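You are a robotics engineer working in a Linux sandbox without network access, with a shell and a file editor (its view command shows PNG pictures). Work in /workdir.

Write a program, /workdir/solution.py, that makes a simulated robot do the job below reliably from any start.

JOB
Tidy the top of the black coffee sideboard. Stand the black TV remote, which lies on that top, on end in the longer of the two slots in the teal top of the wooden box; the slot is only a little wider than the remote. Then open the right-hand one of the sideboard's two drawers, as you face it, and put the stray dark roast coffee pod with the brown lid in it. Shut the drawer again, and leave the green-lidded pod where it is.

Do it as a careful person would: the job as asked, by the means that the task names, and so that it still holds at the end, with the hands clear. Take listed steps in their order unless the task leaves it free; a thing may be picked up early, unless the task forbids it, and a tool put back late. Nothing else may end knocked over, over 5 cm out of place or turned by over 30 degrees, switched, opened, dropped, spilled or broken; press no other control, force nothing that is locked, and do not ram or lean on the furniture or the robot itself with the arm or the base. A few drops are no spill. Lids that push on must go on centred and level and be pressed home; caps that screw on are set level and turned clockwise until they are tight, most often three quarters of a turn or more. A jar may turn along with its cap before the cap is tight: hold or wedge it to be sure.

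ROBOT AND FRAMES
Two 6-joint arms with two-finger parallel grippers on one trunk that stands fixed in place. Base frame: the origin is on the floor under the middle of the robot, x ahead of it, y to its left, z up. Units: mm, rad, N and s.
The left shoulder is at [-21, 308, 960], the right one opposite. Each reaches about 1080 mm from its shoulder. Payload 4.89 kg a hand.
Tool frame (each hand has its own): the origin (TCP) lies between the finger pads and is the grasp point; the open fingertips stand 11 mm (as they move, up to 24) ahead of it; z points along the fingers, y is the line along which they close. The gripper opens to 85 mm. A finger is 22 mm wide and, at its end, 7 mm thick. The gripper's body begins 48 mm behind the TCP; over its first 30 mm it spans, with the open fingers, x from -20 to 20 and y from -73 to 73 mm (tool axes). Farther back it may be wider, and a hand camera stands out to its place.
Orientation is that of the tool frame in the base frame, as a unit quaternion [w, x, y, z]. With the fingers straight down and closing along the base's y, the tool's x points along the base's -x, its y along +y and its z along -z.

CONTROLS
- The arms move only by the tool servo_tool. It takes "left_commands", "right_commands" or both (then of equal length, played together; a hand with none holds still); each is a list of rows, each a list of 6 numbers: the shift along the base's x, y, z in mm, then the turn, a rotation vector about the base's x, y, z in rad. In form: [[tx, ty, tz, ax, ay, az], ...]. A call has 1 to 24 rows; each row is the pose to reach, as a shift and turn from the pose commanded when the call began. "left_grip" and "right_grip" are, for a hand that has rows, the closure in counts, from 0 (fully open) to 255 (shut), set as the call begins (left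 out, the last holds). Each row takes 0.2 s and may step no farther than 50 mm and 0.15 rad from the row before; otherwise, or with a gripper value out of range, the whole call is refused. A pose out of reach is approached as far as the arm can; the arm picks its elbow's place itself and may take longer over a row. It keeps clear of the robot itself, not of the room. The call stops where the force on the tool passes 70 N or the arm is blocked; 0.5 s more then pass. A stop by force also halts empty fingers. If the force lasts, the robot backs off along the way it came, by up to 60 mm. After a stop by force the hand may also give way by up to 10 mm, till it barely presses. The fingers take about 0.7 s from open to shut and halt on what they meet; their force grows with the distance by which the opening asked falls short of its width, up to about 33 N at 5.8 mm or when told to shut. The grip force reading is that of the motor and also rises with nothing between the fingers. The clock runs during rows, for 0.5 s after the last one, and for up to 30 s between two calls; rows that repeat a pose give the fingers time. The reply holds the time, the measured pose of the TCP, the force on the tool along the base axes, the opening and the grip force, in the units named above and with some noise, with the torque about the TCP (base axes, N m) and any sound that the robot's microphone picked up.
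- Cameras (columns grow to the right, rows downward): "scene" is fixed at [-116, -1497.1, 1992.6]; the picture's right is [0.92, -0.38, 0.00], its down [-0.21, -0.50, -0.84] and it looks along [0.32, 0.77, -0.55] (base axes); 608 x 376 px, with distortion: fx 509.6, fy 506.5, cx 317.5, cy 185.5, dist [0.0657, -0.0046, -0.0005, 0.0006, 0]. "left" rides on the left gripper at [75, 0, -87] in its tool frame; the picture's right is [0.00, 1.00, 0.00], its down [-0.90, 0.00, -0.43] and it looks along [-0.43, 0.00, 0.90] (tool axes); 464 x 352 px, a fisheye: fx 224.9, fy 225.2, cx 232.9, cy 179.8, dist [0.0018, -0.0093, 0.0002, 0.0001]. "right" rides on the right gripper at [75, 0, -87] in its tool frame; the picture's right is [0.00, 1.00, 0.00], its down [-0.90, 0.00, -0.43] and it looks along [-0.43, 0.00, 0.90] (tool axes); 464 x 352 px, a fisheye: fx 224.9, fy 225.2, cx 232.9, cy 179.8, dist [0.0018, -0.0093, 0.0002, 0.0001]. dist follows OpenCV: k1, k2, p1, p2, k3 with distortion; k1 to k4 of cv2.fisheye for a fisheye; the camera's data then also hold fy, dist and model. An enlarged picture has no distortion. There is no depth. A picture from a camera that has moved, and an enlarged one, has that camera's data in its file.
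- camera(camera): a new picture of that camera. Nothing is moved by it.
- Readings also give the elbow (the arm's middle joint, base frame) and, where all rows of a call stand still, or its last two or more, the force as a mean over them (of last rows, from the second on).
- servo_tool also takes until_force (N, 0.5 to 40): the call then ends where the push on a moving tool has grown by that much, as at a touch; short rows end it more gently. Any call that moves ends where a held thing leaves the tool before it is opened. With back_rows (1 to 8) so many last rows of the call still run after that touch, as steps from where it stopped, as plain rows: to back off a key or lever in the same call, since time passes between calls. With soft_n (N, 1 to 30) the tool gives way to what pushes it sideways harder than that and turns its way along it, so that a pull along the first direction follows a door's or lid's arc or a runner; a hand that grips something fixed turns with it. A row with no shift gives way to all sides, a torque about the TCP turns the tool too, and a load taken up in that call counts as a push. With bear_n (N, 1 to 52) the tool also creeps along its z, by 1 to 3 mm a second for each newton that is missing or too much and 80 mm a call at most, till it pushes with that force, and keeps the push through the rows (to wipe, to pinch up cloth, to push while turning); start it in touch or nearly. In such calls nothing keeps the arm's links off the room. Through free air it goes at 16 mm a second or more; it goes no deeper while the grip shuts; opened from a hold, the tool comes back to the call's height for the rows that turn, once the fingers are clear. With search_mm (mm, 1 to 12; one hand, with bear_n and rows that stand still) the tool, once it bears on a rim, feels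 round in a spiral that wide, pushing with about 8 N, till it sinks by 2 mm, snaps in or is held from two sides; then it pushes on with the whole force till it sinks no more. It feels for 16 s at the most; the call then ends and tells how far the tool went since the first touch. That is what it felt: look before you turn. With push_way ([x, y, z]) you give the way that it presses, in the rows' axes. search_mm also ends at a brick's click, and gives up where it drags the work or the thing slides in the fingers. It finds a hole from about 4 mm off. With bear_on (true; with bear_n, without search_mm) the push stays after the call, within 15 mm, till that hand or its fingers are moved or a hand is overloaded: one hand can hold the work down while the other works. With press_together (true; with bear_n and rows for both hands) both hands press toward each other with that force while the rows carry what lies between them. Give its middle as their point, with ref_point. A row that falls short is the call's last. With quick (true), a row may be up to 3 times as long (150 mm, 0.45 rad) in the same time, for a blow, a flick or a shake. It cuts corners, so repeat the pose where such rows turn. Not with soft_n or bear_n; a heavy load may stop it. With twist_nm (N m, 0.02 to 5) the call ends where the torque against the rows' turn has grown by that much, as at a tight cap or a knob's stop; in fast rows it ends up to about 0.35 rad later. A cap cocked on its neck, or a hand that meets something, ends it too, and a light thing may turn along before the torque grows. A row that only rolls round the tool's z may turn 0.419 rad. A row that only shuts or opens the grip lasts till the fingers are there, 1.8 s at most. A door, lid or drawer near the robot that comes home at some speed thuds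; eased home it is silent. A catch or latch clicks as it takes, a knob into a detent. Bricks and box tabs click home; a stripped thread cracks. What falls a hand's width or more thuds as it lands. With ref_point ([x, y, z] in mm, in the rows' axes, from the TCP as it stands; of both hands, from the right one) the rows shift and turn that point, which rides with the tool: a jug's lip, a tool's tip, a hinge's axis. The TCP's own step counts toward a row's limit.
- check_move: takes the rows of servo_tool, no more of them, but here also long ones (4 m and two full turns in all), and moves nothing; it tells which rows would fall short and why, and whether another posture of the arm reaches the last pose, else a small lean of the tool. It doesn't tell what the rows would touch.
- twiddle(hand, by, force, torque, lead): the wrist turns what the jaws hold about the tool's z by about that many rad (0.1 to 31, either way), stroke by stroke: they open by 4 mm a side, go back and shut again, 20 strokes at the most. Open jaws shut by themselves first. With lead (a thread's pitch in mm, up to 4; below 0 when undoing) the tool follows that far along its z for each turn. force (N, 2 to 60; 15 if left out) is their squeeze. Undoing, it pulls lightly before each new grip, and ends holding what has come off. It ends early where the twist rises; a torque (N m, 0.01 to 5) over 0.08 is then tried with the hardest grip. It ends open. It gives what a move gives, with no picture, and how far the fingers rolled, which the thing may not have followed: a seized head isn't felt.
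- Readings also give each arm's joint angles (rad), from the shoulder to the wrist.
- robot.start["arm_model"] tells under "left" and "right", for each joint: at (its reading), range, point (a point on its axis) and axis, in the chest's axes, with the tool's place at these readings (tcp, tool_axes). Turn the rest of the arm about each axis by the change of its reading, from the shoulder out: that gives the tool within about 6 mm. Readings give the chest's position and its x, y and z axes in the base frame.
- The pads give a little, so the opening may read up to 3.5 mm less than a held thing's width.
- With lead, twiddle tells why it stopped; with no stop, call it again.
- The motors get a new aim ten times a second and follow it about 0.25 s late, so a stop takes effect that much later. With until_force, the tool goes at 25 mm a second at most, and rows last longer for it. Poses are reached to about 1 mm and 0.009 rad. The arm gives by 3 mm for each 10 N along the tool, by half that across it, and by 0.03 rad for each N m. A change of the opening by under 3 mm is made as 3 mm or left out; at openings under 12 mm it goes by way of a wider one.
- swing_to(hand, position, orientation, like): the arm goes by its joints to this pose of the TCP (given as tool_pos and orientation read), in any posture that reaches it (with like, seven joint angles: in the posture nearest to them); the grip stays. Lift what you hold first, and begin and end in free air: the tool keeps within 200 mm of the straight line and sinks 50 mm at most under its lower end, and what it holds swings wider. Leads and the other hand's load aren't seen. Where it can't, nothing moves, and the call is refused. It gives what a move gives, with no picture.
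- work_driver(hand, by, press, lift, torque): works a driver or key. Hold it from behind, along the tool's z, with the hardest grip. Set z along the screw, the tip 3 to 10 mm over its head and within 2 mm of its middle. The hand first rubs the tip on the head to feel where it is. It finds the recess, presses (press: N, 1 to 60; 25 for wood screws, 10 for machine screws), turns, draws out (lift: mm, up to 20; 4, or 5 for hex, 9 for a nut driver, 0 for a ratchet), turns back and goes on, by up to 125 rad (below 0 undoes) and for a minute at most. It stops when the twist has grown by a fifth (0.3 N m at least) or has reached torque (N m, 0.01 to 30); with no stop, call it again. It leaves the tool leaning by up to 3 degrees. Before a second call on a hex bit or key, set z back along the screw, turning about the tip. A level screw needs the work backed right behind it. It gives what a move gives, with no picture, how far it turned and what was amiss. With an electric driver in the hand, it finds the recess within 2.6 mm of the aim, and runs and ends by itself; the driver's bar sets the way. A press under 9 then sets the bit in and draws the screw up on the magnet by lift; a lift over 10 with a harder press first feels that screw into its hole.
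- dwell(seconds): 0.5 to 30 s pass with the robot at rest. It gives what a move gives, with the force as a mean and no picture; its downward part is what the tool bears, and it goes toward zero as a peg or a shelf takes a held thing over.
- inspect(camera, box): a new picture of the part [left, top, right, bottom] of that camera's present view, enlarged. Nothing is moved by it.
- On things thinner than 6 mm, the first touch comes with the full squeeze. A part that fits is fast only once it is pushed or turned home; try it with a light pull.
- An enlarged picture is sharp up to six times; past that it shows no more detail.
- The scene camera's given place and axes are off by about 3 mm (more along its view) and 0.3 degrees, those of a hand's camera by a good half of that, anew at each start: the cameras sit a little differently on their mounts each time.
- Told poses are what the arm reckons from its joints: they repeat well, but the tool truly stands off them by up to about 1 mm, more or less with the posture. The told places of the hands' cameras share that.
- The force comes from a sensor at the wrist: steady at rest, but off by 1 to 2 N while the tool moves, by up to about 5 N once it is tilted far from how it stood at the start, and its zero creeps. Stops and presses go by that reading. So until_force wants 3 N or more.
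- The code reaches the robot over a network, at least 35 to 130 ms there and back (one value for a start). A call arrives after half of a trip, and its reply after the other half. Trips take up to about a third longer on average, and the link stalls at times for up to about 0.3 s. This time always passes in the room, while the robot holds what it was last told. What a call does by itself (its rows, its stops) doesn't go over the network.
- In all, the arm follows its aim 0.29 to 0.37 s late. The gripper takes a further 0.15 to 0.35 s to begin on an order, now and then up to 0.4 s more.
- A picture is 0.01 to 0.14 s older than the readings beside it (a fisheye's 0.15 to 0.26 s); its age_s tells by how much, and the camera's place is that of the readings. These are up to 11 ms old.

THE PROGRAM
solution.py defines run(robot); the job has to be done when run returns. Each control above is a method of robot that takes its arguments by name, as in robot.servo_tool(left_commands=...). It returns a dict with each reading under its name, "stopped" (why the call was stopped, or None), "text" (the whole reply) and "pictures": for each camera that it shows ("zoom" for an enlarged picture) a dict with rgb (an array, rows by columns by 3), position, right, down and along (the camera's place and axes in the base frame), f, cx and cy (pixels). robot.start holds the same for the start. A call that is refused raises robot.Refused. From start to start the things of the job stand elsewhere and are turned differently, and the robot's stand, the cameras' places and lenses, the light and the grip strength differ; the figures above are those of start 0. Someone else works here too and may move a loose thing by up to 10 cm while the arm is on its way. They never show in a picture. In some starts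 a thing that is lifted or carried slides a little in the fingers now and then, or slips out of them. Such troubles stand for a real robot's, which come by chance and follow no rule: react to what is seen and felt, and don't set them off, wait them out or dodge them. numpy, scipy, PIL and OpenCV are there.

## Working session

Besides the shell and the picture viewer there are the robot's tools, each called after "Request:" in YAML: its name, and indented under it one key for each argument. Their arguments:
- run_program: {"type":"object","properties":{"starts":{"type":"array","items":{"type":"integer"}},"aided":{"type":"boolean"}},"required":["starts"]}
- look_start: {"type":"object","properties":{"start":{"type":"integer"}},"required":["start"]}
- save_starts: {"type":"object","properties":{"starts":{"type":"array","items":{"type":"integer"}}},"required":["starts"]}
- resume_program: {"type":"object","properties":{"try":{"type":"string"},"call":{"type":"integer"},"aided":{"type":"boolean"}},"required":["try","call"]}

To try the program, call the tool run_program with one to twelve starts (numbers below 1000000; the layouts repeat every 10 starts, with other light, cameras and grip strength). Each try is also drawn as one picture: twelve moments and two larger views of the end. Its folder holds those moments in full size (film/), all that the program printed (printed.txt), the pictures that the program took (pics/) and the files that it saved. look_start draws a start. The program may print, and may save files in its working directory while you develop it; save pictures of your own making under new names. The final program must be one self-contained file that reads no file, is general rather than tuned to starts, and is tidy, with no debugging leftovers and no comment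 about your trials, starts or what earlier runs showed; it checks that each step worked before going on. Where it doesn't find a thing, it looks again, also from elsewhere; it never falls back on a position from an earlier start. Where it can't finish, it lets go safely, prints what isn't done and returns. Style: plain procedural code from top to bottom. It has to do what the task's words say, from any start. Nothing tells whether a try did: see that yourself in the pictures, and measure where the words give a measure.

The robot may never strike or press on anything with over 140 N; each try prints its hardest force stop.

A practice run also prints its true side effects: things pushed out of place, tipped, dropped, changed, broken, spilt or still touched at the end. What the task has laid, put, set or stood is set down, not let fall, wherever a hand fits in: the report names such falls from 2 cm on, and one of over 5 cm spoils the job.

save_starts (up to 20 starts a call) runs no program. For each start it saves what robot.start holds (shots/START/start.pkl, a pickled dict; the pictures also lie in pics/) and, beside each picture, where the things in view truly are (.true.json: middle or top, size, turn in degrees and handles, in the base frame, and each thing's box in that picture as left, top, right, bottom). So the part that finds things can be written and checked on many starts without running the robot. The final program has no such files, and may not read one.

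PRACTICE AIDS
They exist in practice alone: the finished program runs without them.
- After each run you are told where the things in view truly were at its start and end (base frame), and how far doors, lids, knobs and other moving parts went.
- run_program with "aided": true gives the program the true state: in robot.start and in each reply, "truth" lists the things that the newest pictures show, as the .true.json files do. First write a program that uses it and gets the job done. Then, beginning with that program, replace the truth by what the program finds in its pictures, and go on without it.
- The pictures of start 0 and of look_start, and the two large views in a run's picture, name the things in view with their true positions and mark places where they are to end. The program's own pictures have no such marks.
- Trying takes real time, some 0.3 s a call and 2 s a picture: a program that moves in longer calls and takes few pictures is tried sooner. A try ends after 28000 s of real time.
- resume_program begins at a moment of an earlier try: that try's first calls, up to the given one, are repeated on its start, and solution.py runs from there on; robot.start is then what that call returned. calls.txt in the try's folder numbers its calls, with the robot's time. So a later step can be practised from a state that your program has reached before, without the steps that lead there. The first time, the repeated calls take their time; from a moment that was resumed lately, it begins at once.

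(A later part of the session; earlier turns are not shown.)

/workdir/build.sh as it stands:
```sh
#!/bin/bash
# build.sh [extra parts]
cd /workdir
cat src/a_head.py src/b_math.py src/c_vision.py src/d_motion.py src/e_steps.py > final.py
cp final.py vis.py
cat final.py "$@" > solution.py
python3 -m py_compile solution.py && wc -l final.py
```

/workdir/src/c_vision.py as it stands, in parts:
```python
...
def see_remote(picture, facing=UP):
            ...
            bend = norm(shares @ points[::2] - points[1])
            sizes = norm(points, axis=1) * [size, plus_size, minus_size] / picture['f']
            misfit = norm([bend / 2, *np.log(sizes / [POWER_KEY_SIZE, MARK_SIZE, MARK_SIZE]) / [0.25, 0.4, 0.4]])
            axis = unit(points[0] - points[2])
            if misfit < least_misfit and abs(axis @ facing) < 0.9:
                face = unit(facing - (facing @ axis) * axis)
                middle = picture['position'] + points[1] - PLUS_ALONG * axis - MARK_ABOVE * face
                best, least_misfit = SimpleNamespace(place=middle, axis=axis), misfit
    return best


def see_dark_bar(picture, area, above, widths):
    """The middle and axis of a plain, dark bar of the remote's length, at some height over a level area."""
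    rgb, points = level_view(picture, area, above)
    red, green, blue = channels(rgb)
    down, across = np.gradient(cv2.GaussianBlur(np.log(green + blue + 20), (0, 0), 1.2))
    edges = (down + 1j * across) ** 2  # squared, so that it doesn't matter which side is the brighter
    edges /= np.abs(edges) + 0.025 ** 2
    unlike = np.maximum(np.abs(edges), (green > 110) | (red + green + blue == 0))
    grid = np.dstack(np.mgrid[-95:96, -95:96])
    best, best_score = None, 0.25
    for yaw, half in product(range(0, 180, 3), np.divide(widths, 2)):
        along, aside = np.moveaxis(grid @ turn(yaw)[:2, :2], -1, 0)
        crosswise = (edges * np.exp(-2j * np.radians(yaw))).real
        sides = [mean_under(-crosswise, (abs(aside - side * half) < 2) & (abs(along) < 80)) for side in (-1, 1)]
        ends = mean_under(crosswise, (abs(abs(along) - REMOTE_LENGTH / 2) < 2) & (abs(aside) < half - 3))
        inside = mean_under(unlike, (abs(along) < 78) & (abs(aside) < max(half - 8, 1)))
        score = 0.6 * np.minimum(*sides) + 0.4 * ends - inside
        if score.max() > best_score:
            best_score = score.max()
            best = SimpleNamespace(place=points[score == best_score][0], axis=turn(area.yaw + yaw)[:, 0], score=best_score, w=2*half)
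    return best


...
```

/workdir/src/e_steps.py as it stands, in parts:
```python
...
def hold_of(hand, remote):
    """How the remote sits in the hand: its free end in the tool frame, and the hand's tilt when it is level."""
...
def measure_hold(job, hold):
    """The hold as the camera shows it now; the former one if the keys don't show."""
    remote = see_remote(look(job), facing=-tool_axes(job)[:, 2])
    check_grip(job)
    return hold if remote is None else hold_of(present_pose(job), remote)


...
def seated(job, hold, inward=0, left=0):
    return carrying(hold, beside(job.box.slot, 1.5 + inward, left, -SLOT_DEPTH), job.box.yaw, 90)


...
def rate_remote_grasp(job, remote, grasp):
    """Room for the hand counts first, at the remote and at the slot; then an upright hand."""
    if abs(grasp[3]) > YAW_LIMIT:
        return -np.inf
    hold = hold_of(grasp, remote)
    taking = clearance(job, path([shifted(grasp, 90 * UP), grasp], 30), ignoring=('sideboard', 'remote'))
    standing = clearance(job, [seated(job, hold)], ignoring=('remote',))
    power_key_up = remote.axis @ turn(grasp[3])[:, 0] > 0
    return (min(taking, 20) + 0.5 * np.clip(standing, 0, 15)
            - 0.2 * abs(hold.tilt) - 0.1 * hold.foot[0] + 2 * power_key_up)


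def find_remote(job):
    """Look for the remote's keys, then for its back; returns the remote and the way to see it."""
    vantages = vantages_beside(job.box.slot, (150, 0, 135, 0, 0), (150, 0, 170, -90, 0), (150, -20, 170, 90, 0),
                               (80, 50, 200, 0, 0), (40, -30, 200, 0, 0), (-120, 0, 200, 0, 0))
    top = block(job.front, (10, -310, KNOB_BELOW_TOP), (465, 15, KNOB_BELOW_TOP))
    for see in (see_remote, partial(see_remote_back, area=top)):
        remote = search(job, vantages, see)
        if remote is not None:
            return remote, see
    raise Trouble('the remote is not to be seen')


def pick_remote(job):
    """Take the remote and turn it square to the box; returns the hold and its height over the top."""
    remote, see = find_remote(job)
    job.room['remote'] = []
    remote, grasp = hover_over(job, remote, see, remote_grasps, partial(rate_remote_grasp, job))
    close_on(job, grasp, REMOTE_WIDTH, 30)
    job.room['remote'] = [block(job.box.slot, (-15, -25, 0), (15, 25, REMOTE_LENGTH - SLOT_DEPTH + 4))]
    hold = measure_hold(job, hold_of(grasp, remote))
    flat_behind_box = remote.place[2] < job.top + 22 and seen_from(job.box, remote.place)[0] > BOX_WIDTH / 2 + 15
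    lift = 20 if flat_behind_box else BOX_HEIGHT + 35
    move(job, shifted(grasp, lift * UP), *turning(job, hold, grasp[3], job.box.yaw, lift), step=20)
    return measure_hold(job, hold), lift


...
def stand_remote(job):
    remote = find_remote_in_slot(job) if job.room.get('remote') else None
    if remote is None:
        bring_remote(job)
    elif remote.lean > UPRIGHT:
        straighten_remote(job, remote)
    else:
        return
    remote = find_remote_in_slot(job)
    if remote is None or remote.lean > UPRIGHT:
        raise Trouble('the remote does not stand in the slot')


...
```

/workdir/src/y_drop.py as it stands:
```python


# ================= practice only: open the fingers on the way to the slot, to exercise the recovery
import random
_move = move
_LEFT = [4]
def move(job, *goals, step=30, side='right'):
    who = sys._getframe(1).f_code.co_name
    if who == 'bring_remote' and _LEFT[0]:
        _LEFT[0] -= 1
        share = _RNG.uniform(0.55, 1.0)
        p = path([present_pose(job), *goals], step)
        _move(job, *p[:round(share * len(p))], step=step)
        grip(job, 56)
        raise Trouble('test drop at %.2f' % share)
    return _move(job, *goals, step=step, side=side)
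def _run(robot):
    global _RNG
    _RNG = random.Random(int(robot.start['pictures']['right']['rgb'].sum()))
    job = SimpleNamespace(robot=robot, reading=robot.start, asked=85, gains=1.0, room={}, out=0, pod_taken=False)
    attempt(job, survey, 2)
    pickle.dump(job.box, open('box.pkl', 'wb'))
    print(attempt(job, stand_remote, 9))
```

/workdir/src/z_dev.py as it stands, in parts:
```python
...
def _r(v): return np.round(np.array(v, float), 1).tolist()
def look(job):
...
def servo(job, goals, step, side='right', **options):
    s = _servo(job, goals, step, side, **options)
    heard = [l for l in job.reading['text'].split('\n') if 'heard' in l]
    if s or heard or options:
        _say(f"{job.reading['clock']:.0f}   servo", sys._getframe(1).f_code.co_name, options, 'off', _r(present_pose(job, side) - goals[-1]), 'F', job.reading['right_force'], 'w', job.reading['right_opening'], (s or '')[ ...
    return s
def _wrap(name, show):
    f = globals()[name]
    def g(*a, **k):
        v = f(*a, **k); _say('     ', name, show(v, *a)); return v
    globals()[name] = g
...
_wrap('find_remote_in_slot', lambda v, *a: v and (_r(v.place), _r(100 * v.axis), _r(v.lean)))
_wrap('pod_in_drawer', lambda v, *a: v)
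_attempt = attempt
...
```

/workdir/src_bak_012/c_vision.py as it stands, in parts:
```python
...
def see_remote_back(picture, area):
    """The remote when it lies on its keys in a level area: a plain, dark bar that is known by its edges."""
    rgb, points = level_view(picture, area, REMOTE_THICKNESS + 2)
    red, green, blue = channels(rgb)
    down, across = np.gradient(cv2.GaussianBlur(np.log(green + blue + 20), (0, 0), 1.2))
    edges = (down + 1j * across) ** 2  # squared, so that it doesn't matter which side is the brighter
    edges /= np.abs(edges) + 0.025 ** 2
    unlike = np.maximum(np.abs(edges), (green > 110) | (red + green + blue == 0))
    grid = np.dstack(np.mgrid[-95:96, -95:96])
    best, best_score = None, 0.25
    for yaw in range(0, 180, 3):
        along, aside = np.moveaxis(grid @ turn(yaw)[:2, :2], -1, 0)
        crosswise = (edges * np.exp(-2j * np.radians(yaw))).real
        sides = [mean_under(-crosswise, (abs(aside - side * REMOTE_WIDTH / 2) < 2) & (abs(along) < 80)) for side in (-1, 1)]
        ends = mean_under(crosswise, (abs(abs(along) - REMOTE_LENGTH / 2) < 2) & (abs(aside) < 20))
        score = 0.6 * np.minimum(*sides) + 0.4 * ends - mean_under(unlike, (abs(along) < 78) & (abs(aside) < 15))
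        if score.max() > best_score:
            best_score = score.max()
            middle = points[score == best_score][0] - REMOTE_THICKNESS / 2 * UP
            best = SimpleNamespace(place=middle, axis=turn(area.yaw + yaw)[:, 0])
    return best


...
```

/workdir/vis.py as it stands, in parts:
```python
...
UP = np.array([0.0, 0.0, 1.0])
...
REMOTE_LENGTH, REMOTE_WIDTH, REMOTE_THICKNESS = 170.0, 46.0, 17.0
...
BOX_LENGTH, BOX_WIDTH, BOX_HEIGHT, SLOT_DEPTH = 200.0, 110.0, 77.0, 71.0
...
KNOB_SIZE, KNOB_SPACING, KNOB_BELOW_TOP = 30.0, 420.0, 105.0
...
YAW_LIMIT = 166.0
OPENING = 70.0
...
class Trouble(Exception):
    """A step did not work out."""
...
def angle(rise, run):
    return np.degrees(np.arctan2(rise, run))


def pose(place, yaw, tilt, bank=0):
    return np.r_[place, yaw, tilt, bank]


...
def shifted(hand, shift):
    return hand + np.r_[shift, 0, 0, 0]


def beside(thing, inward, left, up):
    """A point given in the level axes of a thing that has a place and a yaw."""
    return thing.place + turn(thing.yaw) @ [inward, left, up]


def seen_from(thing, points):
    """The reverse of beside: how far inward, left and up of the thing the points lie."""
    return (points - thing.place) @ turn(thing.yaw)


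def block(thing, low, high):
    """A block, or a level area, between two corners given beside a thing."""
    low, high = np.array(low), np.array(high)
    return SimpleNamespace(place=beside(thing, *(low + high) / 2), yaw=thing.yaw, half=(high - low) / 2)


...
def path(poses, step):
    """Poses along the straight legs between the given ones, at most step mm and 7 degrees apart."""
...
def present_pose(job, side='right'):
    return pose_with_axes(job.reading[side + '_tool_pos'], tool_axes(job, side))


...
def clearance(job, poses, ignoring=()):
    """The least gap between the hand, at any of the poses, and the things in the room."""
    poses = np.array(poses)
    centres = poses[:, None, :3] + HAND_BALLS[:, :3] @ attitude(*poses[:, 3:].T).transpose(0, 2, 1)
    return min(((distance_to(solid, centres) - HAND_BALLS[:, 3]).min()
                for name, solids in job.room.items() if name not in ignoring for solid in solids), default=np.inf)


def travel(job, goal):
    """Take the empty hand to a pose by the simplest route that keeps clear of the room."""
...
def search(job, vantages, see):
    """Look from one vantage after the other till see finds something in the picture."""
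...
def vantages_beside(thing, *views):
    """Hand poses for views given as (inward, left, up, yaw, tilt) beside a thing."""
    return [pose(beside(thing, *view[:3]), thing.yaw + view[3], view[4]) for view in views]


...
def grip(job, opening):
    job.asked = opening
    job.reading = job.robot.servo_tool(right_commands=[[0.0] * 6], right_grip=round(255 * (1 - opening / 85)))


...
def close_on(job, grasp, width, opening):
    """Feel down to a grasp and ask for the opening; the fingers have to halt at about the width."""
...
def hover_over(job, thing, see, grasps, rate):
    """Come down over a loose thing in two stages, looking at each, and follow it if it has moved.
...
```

```bash
cd /workdir && python3 - <<'EOF'
def sub(p,a,b):
    s=open(p).read(); assert s.count(a)==1,(p,a,s.count(a)); open(p,'w').write(s.replace(a,b))
p='src/c_vision.py'
sub(p,"def see_dark_bar(picture, area, above, widths):","def see_dark_bar(picture, area, above, width):")
sub(p,"    for yaw, half in product(range(0, 180, 3), np.divide(widths, 2)):","    for yaw in range(0, 180, 3):")
sub(p,"abs(aside - side * half) < 2","abs(aside - side * width / 2) < 2")
sub(p,"(abs(aside) < half - 3))","(abs(aside) < width / 2 - 3))")
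sub(p,"max(half - 8, 1)","max(width / 2 - 8, 1)")
sub(p,", score=best_score, w=2*half)\n    return best\n",''')
    return best


def see_remote_back(picture, area):
    """The remote when it lies on its keys in a level area."""
    bar = see_dark_bar(picture, area, REMOTE_THICKNESS + 2, REMOTE_WIDTH)
    return bar and SimpleNamespace(place=bar.place - REMOTE_THICKNESS / 2 * UP, axis=bar.axis)
''')
p='src/e_steps.py'
s=open(p).read()
i=s.index('def find_remote(job):'); j=s.index("    hold = measure_hold(job, hold_of(grasp, remote))\n    flat_behind_box")
s=s[:i]+'''def remote_vantages(job):
    return vantages_beside(job.box.slot, (150, 0, 135, 0, 0), (150, 0, 170, -90, 0), (150, -20, 170, 90, 0),
                           (80, 50, 200, 0, 0), (40, -30, 200, 0, 0), (-120, 0, 200, 0, 0))


def find_remote_edge(job, area):
    """The upper edge of a remote that rests on its side, if two pictures agree on it."""
    seen = []
    for vantage in remote_vantages(job):
        travel(job, vantage)
        edge = see_dark_bar(look(job), area, REMOTE_WIDTH - 3, REMOTE_THICKNESS - 1)
        if edge is not None:
            if any(norm(edge.place - other.place) < 10 for other in seen):
                return edge
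            seen.append(edge)
    return None


def tip_remote_flat(job, edge):
    """Ease a remote that rests on its side over with a fingertip, toward the middle of the free top."""
    across = np.cross(UP, edge.axis)
    across *= np.copysign(1, (beside(job.box.slot, 162, 0, 0) - edge.place) @ across)
    yaws = [angle(way[1], way[0]) for way in (edge.axis, -edge.axis)]
    routes = [[pose(edge.place + aside * across + up * UP, yaw, 0) for aside, up in ((18, 70), (18, 6), (48, 6))]
              for yaw in yaws if abs(yaw) <= YAW_LIMIT]
    route = max(routes, key=lambda route: min(clearance(job, route), 20) - 0.01 * abs(route[0][3]))
    if clearance(job, route) < -3:
        raise Trouble('there is no room for the hand')
    grip(job, OPENING)
    travel(job, route[0])
    servo(job, route[1:], 5, until_force=8)
    move(job, shifted(present_pose(job), 60 * UP))


def approach_remote(job):
    """Look for the remote's keys, then for its back, and come down over it; returns it and its grasp."""
    area = block(job.front, (seen_from(job.front, job.box.place)[0], -310, KNOB_BELOW_TOP), (465, 15, KNOB_BELOW_TOP))
    for see in (see_remote, partial(see_remote_back, area=area)):
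        remote = search(job, remote_vantages(job), see)
        if remote is not None:
            with suppress(Trouble):
                return hover_over(job, remote, see, remote_grasps, partial(rate_remote_grasp, job))
    edge = find_remote_edge(job, area)
    if edge is not None:
        tip_remote_flat(job, edge)
    raise Trouble('the remote was not found lying where it can be taken')


def pick_remote(job):
    """Take the remote and turn it square to the box; returns the hold and its height over the top."""
    remote, grasp = approach_remote(job)
    job.remote_taken = True
    close_on(job, grasp, REMOTE_WIDTH, 30)
    job.room['remote'] = [block(job.box.slot, (-15, -25, 0), (15, 25, REMOTE_LENGTH - SLOT_DEPTH + 4))]
'''+s[j:]
open(p,'w').write(s)
sub(p,'''    if remote is not None:
        job.room['remote'] = [SimpleNamespace(place=remote.place + along * remote.axis, yaw=job.box.yaw,
                                              half=np.array([18, 26, 20])) for along in (10, 40, 70)]
''','''    job.room['remote'] = [] if remote is None else [
        SimpleNamespace(place=remote.place + along * remote.axis, yaw=job.box.yaw, half=np.array([18, 26, 20]))
        for along in (10, 40, 70)]
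''')
sub(p,"if job.room.get('remote') else None","if job.remote_taken else None")
sub(p,"room={}, out=0, pod_taken=False)","room={}, out=0,\n                          remote_taken=False, pod_taken=False)")
sub(p,"path([shifted(grasp, 90 * UP), grasp], 30), ignoring=('sideboard', 'remote'))","path([shifted(grasp, 90 * UP), grasp], 30), ignoring=('sideboard',))")
sub(p,"    standing = clearance(job, [seated(job, hold)], ignoring=('remote',))","    standing = clearance(job, [seated(job, hold)])")
for f in ('src/y_drop.py','src/y_lean.py'):
    s=open(f).read().replace("pod_taken=False","pod_taken=False, remote_taken=False"); open(f,'w').write(s)
sub('src/z_dev.py',"_wrap('pod_in_drawer'","_wrap('find_remote_edge', lambda v, *a: v and (_r(v.place), _r(100 * v.axis)))\n_wrap('pod_in_drawer'")
EOF
./build.sh src/z_dev.py; grep -n " 2[45][0-9]\.[0-9] s" runs/016_start17/calls.txt | head
```

```text
1070 final.py
190:190 240.9 s servo_tool
191:191 242.0 s dwell
192:192 242.1 s camera
193:193 244.9 s servo_tool
194:194 246.5 s dwell
195:195 248.0 s servo_tool
196:196 249.9 s servo_tool
197:197 253.2 s servo_tool
198:198 254.3 s dwell
199:199 254.4 s camera
```

```bash
cd /workdir && ls && cat src/e_steps.py
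```

```text
__pycache__
aided.py
base.py
build.sh
cam.py
dev.py
drawbox.py
final.py
mont.py
pics
runs
shots
show.py
solution.py
src
src_bak_012
start0
summ.py
t1.py
t10.py
t11.py
t12.py
t13.py
t14.py
t15.py
t16.py
t2.py
t3.py
t4.py
t5.py
t6.py
t7.py
t8.py
t9.py
vis.py
# ---------------------------------------------------------------- getting to know the room

def place_box(job, box):
    job.box = box
    job.room['box'] = [block(box, (-BOX_WIDTH / 2, -BOX_LENGTH / 2, -BOX_HEIGHT), (BOX_WIDTH / 2, BOX_LENGTH / 2, 0))]


def measure_box(job, box):
    """Look at the box from above the place where it was last seen, and note where it stands."""
    vantages = vantages_beside(box, (70, 0, 140, 0, 0), (40, -20, 180, 0, 0), (0, 0, 200, 0, 0))
    place_box(job, search(job, vantages, see_box) or box)


def find_box(job):
    box = search(job, [shifted(RIGHT_REST, shift) for shift in ((0, 0, 0), (40, -120, 0), (-30, 120, 0))], see_box)
    if box is None:
        raise Trouble('the box is not to be seen')
    measure_box(job, box)
    job.top = job.box.place[2] - BOX_HEIGHT
    job.gains = job.gains * TEAL_TINT * job.box.colour[1] / job.box.colour


def place_sideboard(job, front):
    job.front = front
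    job.room['sideboard'] = [block(front, *corners) for corners in SIDEBOARD]
    job.room['fixtures'] = [block(front, *corners) for corners in FIXTURES]
    place_drawer(job, front.place)


def place_drawer(job, knob):
    job.out = -seen_from(job.front, knob)[0]
    job.drawer = SimpleNamespace(place=beside(job.front, -job.out, 0, 0), yaw=job.front.yaw)
    job.room['drawer'] = [block(job.drawer, *corners) for corners in DRAWER]


def survey(job):
    """Move the left hand aside; find the box, the right-hand drawer and the stray pod."""
    move(job, LEFT_REST, side='left')
    find_box(job)
    travel(job, RIGHT_REST)
    vantages = vantages_beside(job.box, (-250, 240, 20, 15, 25), (-270, 280, 0, 10, 35), (-240, 160, 50, 30, 25))
    front = search(job, vantages, lambda picture: see_drawers(picture, job.top - KNOB_BELOW_TOP))
    if front is None:
        raise Trouble('the knobs of the drawers are not to be seen')
    place_sideboard(job, front)
    place_sideboard(job, SimpleNamespace(place=find_knob(job), yaw=front.yaw))
    find_pod(job)


# ---------------------------------------------------------------- the remote

def hold_of(hand, remote):
    """How the remote sits in the hand: its free end in the tool frame, and the hand's tilt when it is level."""
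    axes = attitude(*hand[3:])
    way = remote.axis @ axes
    way *= np.sign(way[0])
    foot = (remote.place - hand[:3]) @ axes + REMOTE_LENGTH / 2 * way
    return SimpleNamespace(foot=foot * [1, 0, 1], tilt=angle(-way[2], way[0]))


def measure_hold(job, hold):
    """The hold as the camera shows it now; the former one if the keys don't show."""
    remote = see_remote(look(job), facing=-tool_axes(job)[:, 2])
    check_grip(job)
    return hold if remote is None else hold_of(present_pose(job), remote)


def carrying(hold, foot, yaw, incline):
    """The hand's pose with the remote's free end at foot and its other end raised by incline."""
    return pose(foot - attitude(yaw, incline + hold.tilt) @ hold.foot, yaw, incline + hold.tilt)


def seated(job, hold, inward=0, left=0):
    return carrying(hold, beside(job.box.slot, 1.5 + inward, left, -SLOT_DEPTH), job.box.yaw, 90)


def behind_box(job, hold, yaw, lift, incline):
    """The hand's pose with the remote over the free part of the top, where it can be turned round."""
    middle = beside(job.box.slot, 162, 0, REMOTE_THICKNESS / 2 + lift - BOX_HEIGHT)
    return carrying(hold, middle - REMOTE_LENGTH / 2 * turn(yaw)[:, 0], yaw, incline)


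def turning(job, hold, yaw, final_yaw, lift):
    return [behind_box(job, hold, between, lift, max(-hold.tilt, 0)) for between in np.linspace(yaw, final_yaw, 7)]


def remote_grasps(remote):
    """Grasps across the remote near either end, with the other end on the camera's side."""
    grasps = []
    for way, reach, lean in product((remote.axis, -remote.axis), (35, 40), (0, -10, -20, 10)):
        yaw, incline = angle(way[1], way[0]), angle(way[2], norm(way[:2]))
        face = -attitude(yaw, incline)[:, 2]
        sine, cosine = np.sin(np.radians(lean)), np.cos(np.radians(lean))
        above = FINGER_REACH * cosine + 11 * abs(sine) + 2.5 - REMOTE_THICKNESS / 2
        grasps.append(pose(remote.place + (reach - 14 * sine) * way + above * face, yaw, incline + lean))
    return grasps


def rate_remote_grasp(job, remote, grasp):
    """Room for the hand counts first, at the remote and at the slot; then an upright hand."""
    if abs(grasp[3]) > YAW_LIMIT:
        return -np.inf
    hold = hold_of(grasp, remote)
    taking = clearance(job, path([shifted(grasp, 90 * UP), grasp], 30), ignoring=('sideboard',))
    standing = clearance(job, [seated(job, hold)])
    power_key_up = remote.axis @ turn(grasp[3])[:, 0] > 0
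    return (min(taking, 20) + 0.5 * np.clip(standing, 0, 15)
            - 0.2 * abs(hold.tilt) - 0.1 * hold.foot[0] + 2 * power_key_up)


def remote_vantages(job):
    return vantages_beside(job.box.slot, (150, 0, 135, 0, 0), (150, 0, 170, -90, 0), (150, -20, 170, 90, 0),
                           (80, 50, 200, 0, 0), (40, -30, 200, 0, 0), (-120, 0, 200, 0, 0))


def find_remote_edge(job, area):
    """The upper edge of a remote that rests on its side, if two pictures agree on it."""
    seen = []
    for vantage in remote_vantages(job):
        travel(job, vantage)
        edge = see_dark_bar(look(job), area, REMOTE_WIDTH - 3, REMOTE_THICKNESS - 1)
        if edge is not None:
            if any(norm(edge.place - other.place) < 10 for other in seen):
                return edge
            seen.append(edge)
    return None


def tip_remote_flat(job, edge):
    """Ease a remote that rests on its side over with a fingertip, toward the middle of the free top."""
    across = np.cross(UP, edge.axis)
    across *= np.copysign(1, (beside(job.box.slot, 162, 0, 0) - edge.place) @ across)
    yaws = [angle(way[1], way[0]) for way in (edge.axis, -edge.axis)]
    routes = [[pose(edge.place + aside * across + up * UP, yaw, 0) for aside, up in ((18, 70), (18, 6), (48, 6))]
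              for yaw in yaws if abs(yaw) <= YAW_LIMIT]
    route = max(routes, key=lambda route: min(clearance(job, route), 20) - 0.01 * abs(route[0][3]))
    if clearance(job, route) < -3:
        raise Trouble('there is no room for the hand')
    grip(job, OPENING)
    travel(job, route[0])
    servo(job, route[1:], 5, until_force=8)
    move(job, shifted(present_pose(job), 60 * UP))


def approach_remote(job):
    """Look for the remote's keys, then for its back, and come down over it; returns it and its grasp."""
    area = block(job.front, (seen_from(job.front, job.box.place)[0], -310, KNOB_BELOW_TOP), (465, 15, KNOB_BELOW_TOP))
    for see in (see_remote, partial(see_remote_back, area=area)):
        remote = search(job, remote_vantages(job), see)
        if remote is not None:
            with suppress(Trouble):
                return hover_over(job, remote, see, remote_grasps, partial(rate_remote_grasp, job))
    edge = find_remote_edge(job, area)
    if edge is not None:
        tip_remote_flat(job, edge)
    raise Trouble('the remote was not found lying where it can be taken')


def pick_remote(job):
    """Take the remote and turn it square to the box; returns the hold and its height over the top."""
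    remote, grasp = approach_remote(job)
    job.remote_taken = True
    close_on(job, grasp, REMOTE_WIDTH, 30)
    job.room['remote'] = [block(job.box.slot, (-15, -25, 0), (15, 25, REMOTE_LENGTH - SLOT_DEPTH + 4))]
    hold = measure_hold(job, hold_of(grasp, remote))
    flat_behind_box = remote.place[2] < job.top + 22 and seen_from(job.box, remote.place)[0] > BOX_WIDTH / 2 + 15
    lift = 20 if flat_behind_box else BOX_HEIGHT + 35
    move(job, shifted(grasp, lift * UP), *turning(job, hold, grasp[3], job.box.yaw, lift), step=20)
    return measure_hold(job, hold), lift


def fits(job, hold):
    return clearance(job, [seated(job, hold)], ignoring=('remote',)) > 2


def lower_into_slot(job, hold):
    """From above the slot, feel the remote down to its floor; tells whether it got there.

    Any touch well below the teal is the floor: it comes early if the remote has slid down in the fingers.
    """
    for offset in ((0, 0), (0, 0), (6, 0), (-6, 0), (0, 8), (0, -8)):
        hold = measure_hold(job, hold)
        if not fits(job, hold):
            break
        seat = seated(job, hold, *offset)
        move(job, np.r_[seat[:2], present_pose(job)[2], seat[3:]])
        if set_down(job, seat) < SLOT_DEPTH - 15:
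            return True
        move(job, shifted(seat, max(present_pose(job)[2] - seat[2] + 25, SLOT_DEPTH + 25) * UP), step=10)
    return False


def lay_remote_down(job, hold, lift):
    yaw = max(job.box.yaw + np.array([0, 90, -90]),
              key=lambda yaw: min(clearance(job, [behind_box(job, hold, yaw, 0, 0)], ignoring=('sideboard',)), 20))
    move(job, *turning(job, hold, job.box.yaw, yaw, lift), behind_box(job, hold, yaw, 20, 0), step=20)
    set_down(job, behind_box(job, hold, yaw, 0, 0))
    release(job)


def bring_remote(job):
    """Pick the remote up, raise it over the slot and set it in."""
    measure_box(job, job.box)
    hold, lift = pick_remote(job)
    if fits(job, hold):
        # The remote leans back till it is over the slot, so that it would fall on its back if it slipped.
        lowest = REMOTE_THICKNESS / 2 + lift - BOX_HEIGHT
        raising = [carrying(hold, beside(job.box.slot, inward, 0, max(up, lowest)), job.box.yaw, incline)
                   for inward, up, incline in ((80, -48, 35), (80, 35, 62), (0, 32, 90))]
        move(job, *raising, step=20)
        if lower_into_slot(job, hold):
            release(job)
            return
        move(job, *raising[::-1], step=20)
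    lay_remote_down(job, hold, lift)
    raise Trouble('the remote would not go into the slot')


def upper_end_grasps(remote):
    """Grasps across the upper end of a remote in the slot, from in front of it to nearly along it."""
    grasps = []
    for reach, tilt in product((60, 70), range(20, 101, 10)):
        axes = remote.axes @ attitude(0, tilt)
        grasps.append(pose_with_axes(remote.place + reach * remote.axis - 8 * axes[:, 2], axes))
    return grasps


def straightening(job, remote, grasp):
    """The hand's poses before a leaning remote, at the grasp, with the remote eased off the rim, and with it upright."""
    drawn = shifted(grasp, (remote.sunk - SLOT_DEPTH + 25) * remote.axis)
    upright = shifted(seated(job, hold_of(grasp, remote)), 25 * UP)
    return [shifted(grasp, -50 * attitude(*grasp[3:])[:, 2]), grasp, 0.6 * drawn + 0.4 * upright, upright]


def rate_straightening(job, remote, grasp):
    """Room for the hand counts first; then a hand that is square to the remote and has a deep grip."""
    hold = hold_of(grasp, remote)
    room = clearance(job, path(straightening(job, remote, grasp), 15), ignoring=('remote',))
    return min(room, 12) - 0.05 * abs(hold.tilt) - 0.05 * norm(hold.foot) - 0.3 * max(grasp[4] - 90, 0)


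def straighten_remote(job, remote):
    """Take a remote that leans in the slot by its upper end, ease it upright and set it down again."""
    grasp = max(upper_end_grasps(remote), key=partial(rate_straightening, job, remote))
    before, _, eased, _ = poses = straightening(job, remote, grasp)
    if clearance(job, poses, ignoring=('remote',)) < -3:
        raise Trouble('there is no room for the hand')
    grip(job, OPENING)
    travel(job, before)
    close_on(job, grasp, REMOTE_WIDTH, 30)
    move(job, eased, step=8)
    seat = seated(job, measure_hold(job, hold_of(grasp, remote)))
    move(job, shifted(seat, 25 * UP), step=8)
    set_down(job, seat)
    release(job)


def find_remote_in_slot(job):
    """Look at the slot from three sides; returns the remote if it sticks out of it."""
    pictures, boxes = [], []
    for view in ((-15, -50, 190, 0, 0), (90, -70, 190, 0, 0), (50, 60, 190, 0, 0)):
        travel(job, *vantages_beside(job.box.slot, view))
        pictures.append(look(job))
        place_box(job, see_box_again(pictures[-1], job.box) or job.box)
        boxes.append(job.box)
    remote = see_remote_in_slot(pictures, boxes)
    job.room['remote'] = [] if remote is None else [
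        SimpleNamespace(place=remote.place + along * remote.axis, yaw=job.box.yaw, half=np.array([18, 26, 20]))
        for along in (10, 40, 70)]
    return remote


def stand_remote(job):
    remote = find_remote_in_slot(job) if job.remote_taken else None
    if remote is None:
        bring_remote(job)
    elif remote.lean > UPRIGHT:
        straighten_remote(job, remote)
    else:
        return
    remote = find_remote_in_slot(job)
    if remote is None or remote.lean > UPRIGHT:
        raise Trouble('the remote does not stand in the slot')


# ---------------------------------------------------------------- the drawer

def knob_grasp(job):
    return pose(beside(job.drawer, -5, 0, 7), job.front.yaw, 35)


def find_knob(job):
    """Look at the right-hand knob from close by, and note how far its drawer stands out."""
    for _ in range(3):
        expected = job.out
        vantages = vantages_beside(job.drawer, (-30, 0, 97, 0, 35), (-50, 0, 130, 0, 35), (-40, -50, 110, 15, 40))
        knob = search(job, vantages, lambda picture: see_knob(picture, job.front, expected))
        if knob is None:
            break
        place_drawer(job, knob)
        if abs(job.out - expected) < 15:
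            return knob
    raise Trouble('the knob is not to be seen')


def take_knob(job):
    grip(job, OPENING)
    find_knob(job)
    close_on(job, knob_grasp(job), KNOB_SIZE, 15)


def slide_drawer(job, out, step, **options):
    grasp = shifted(knob_grasp(job), (job.out - out) * turn(job.front.yaw)[:, 0])
    servo(job, [grasp], step, **options)


def leave_knob(job):
    """Let go of the knob and look where it has stayed."""
    place_drawer(job, present_pose(job)[:3] + job.drawer.place - knob_grasp(job)[:3])
    grip(job, OPENING)
    move(job, shifted(present_pose(job), turn(job.front.yaw) @ [-25, 0, 90]))
    find_knob(job)


def open_drawer(job):
    take_knob(job)
    slide_drawer(job, DRAWER_PULL, 10, soft_n=6)
    leave_knob(job)
    if job.out < DRAWER_PULL - 15:
        raise Trouble('the drawer did not come out far enough')


def shut_drawer(job):
    take_knob(job)
    if job.out > 15:
        slide_drawer(job, 15, 10, soft_n=6)
    slide_drawer(job, -15, 1, until_force=15)
    leave_knob(job)
    if job.out > DRAWER_SHUT:
        raise Trouble('the drawer still stands out')


# ---------------------------------------------------------------- the pod

def see_pod(job, picture, area):
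    """The stray pod in a level area; a toppled one counts only once it has been in the hand."""
    pods = chain(see_upright_pods(picture, area), see_toppled_pods(picture, area) if job.pod_taken else ())
    solids = job.room['fixtures'] + job.room['box']
    return next((pod for pod in pods if all(distance_to(solid, pod.place + 10 * UP) > 5 for solid in solids)), None)


def see_pod_on_top(job, picture):
    return see_pod(job, picture, block(job.front, (5, -270, KNOB_BELOW_TOP), (444, 330, KNOB_BELOW_TOP)))


def find_pod(job):
    vantages = vantages_beside(job.front, (30, -70, 310, 0, 0), (0, -160, 340, 0, 10), (-40, 60, 320, 0, 10),
                               (200, -100, 360, 0, 0), (330, -140, 340, 0, 0))
    pod = search(job, vantages, partial(see_pod_on_top, job))
    job.room['pod'] = [] if pod is None else [
        block(SimpleNamespace(place=pod.place, yaw=0), (-22, -22, 0), (22, 22, POD_HEIGHT))]
    return pod


def drawer_vantages(job):
    return vantages_beside(job.drawer, (140, 0, 190, 0, 0), (140, -90, 210, 0, 0), (140, 80, 210, 0, 0))


def pod_in_drawer(job):
    floor = block(job.drawer, *DRAWER_FLOOR)
    floor.half += (15, 15, 0)
    return search(job, drawer_vantages(job), lambda picture: see_pod(job, picture, floor)) is not None


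def pod_grasps(pod):
    above = POD_HEIGHT + 3 if pod.upright else FINGER_REACH + 12
    return [pose(pod.place + above * UP, yaw, tilt)
            for yaw, tilt in product(range(-150, 151, 10), (0, -10, 10, -20, 20))]


def pod_placing(job, spot, pod, grasp):
    """The hand's pose with the pod down on the spot, and the room that the hand has there."""
    placings = [pose(spot + grasp[:3] - pod.place, job.front.yaw + yaw, grasp[4]) for yaw in (0, 165)]
    rooms = [clearance(job, path([shifted(hand, 90 * UP), hand], 30), ignoring=('pod',)) for hand in placings]
    return max(zip(placings, rooms), key=lambda pair: min(pair[1], 12) - 0.02 * abs(pair[0][3] - grasp[3]))


def pod_exit(job, grasp):
    """The hand's pose once the pod has been drawn off the top's front edge."""
    return shifted(grasp, turn(job.front.yaw) @ [-55 - seen_from(job.front, grasp[:3])[0], 0, 20])


def rate_pod_grasp(job, spot, pod, grasp):
    """Room for the hand counts first, on the top and in the drawer; then an upright hand and little turning."""
    route = [shifted(grasp, 90 * UP), grasp, shifted(grasp, 20 * UP), pod_exit(job, grasp)]
    taking = clearance(job, path(route, 30), ignoring=('sideboard', 'pod'))
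    placing, room = pod_placing(job, spot, pod, grasp)
    return (min(taking, room + 8, 20) - 0.2 * abs(grasp[4])
            - 0.01 * abs(grasp[3]) - 0.02 * abs(placing[3] - grasp[3]))


def lower_into_drawer(job, placing):
    """Feel the pod down to the drawer's floor, shifting it if it meets something; tells whether it got there."""
    for inward in (0, 8, -8, 16):
        seat = shifted(placing, inward * turn(job.front.yaw)[:, 0])
        move(job, shifted(seat, 110 * UP), step=20)
        if set_down(job, seat) < 18:
            return True
        move(job, shifted(seat, 110 * UP), step=10)
    return False


def stow_pod(job):
    if job.pod_taken and pod_in_drawer(job):
        return
    spot = search(job, drawer_vantages(job), partial(see_free_spot, floor=block(job.drawer, *DRAWER_FLOOR)))
    pod = find_pod(job)
    if pod is None or spot is None:
        raise Trouble('the pod is not to be seen' if pod is None else 'the drawer has no room for it')
    pod, grasp = hover_over(job, pod, partial(see_pod_on_top, job), pod_grasps, partial(rate_pod_grasp, job, spot))
    job.pod_taken, job.room['pod'] = True, []
    width = POD_SIZE if pod.upright else POD_HEIGHT
    close_on(job, grasp, width, width - 7)
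    leaving = [shifted(grasp, 20 * UP), pod_exit(job, grasp)]
    move(job, *leaving, step=20)
    if not lower_into_drawer(job, pod_placing(job, spot, pod, grasp)[0]):
        move(job, *leaving[::-1], step=20)
        set_down(job, grasp)
        release(job)
        raise Trouble('the pod would not go down to the floor of the drawer')
    release(job)
    if not pod_in_drawer(job):
        raise Trouble('the pod does not show in the drawer')


# ---------------------------------------------------------------- the job

def attempt(job, step, tries):
    """Try a step till it has worked; returns what went wrong last if it never did."""
    for _ in range(tries):
        try:
            step(job)
            return None
        except (Trouble, job.robot.Refused) as trouble:
            reason = trouble
        with suppress(Trouble, job.robot.Refused):
            let_go_safely(job)
    return reason


def run(robot):
    job = SimpleNamespace(robot=robot, reading=robot.start, asked=85, gains=1.0, room={}, out=0,
                          remote_taken=False, pod_taken=False)
    steps = [(survey, 2, 'find the things'),
             (stand_remote, 15, 'stand the remote in the slot'),
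             (open_drawer, 3, 'open the right-hand drawer'),
             (stow_pod, 10, 'put the pod in the drawer')]
    for number, (step, tries, _) in enumerate(steps):
        trouble = attempt(job, step, tries)
        if trouble is not None:
            print(f'Stopped: {trouble}. Not done:', '; '.join(task for _, _, task in steps[number:]))
            break
    if job.out > DRAWER_SHUT and attempt(job, shut_drawer, 3) is not None:
        print('Not done: shut the drawer')
    if attempt(job, lambda job: travel(job, RIGHT_REST), 2) is not None:
        print('Not done: take the hand clear')
```

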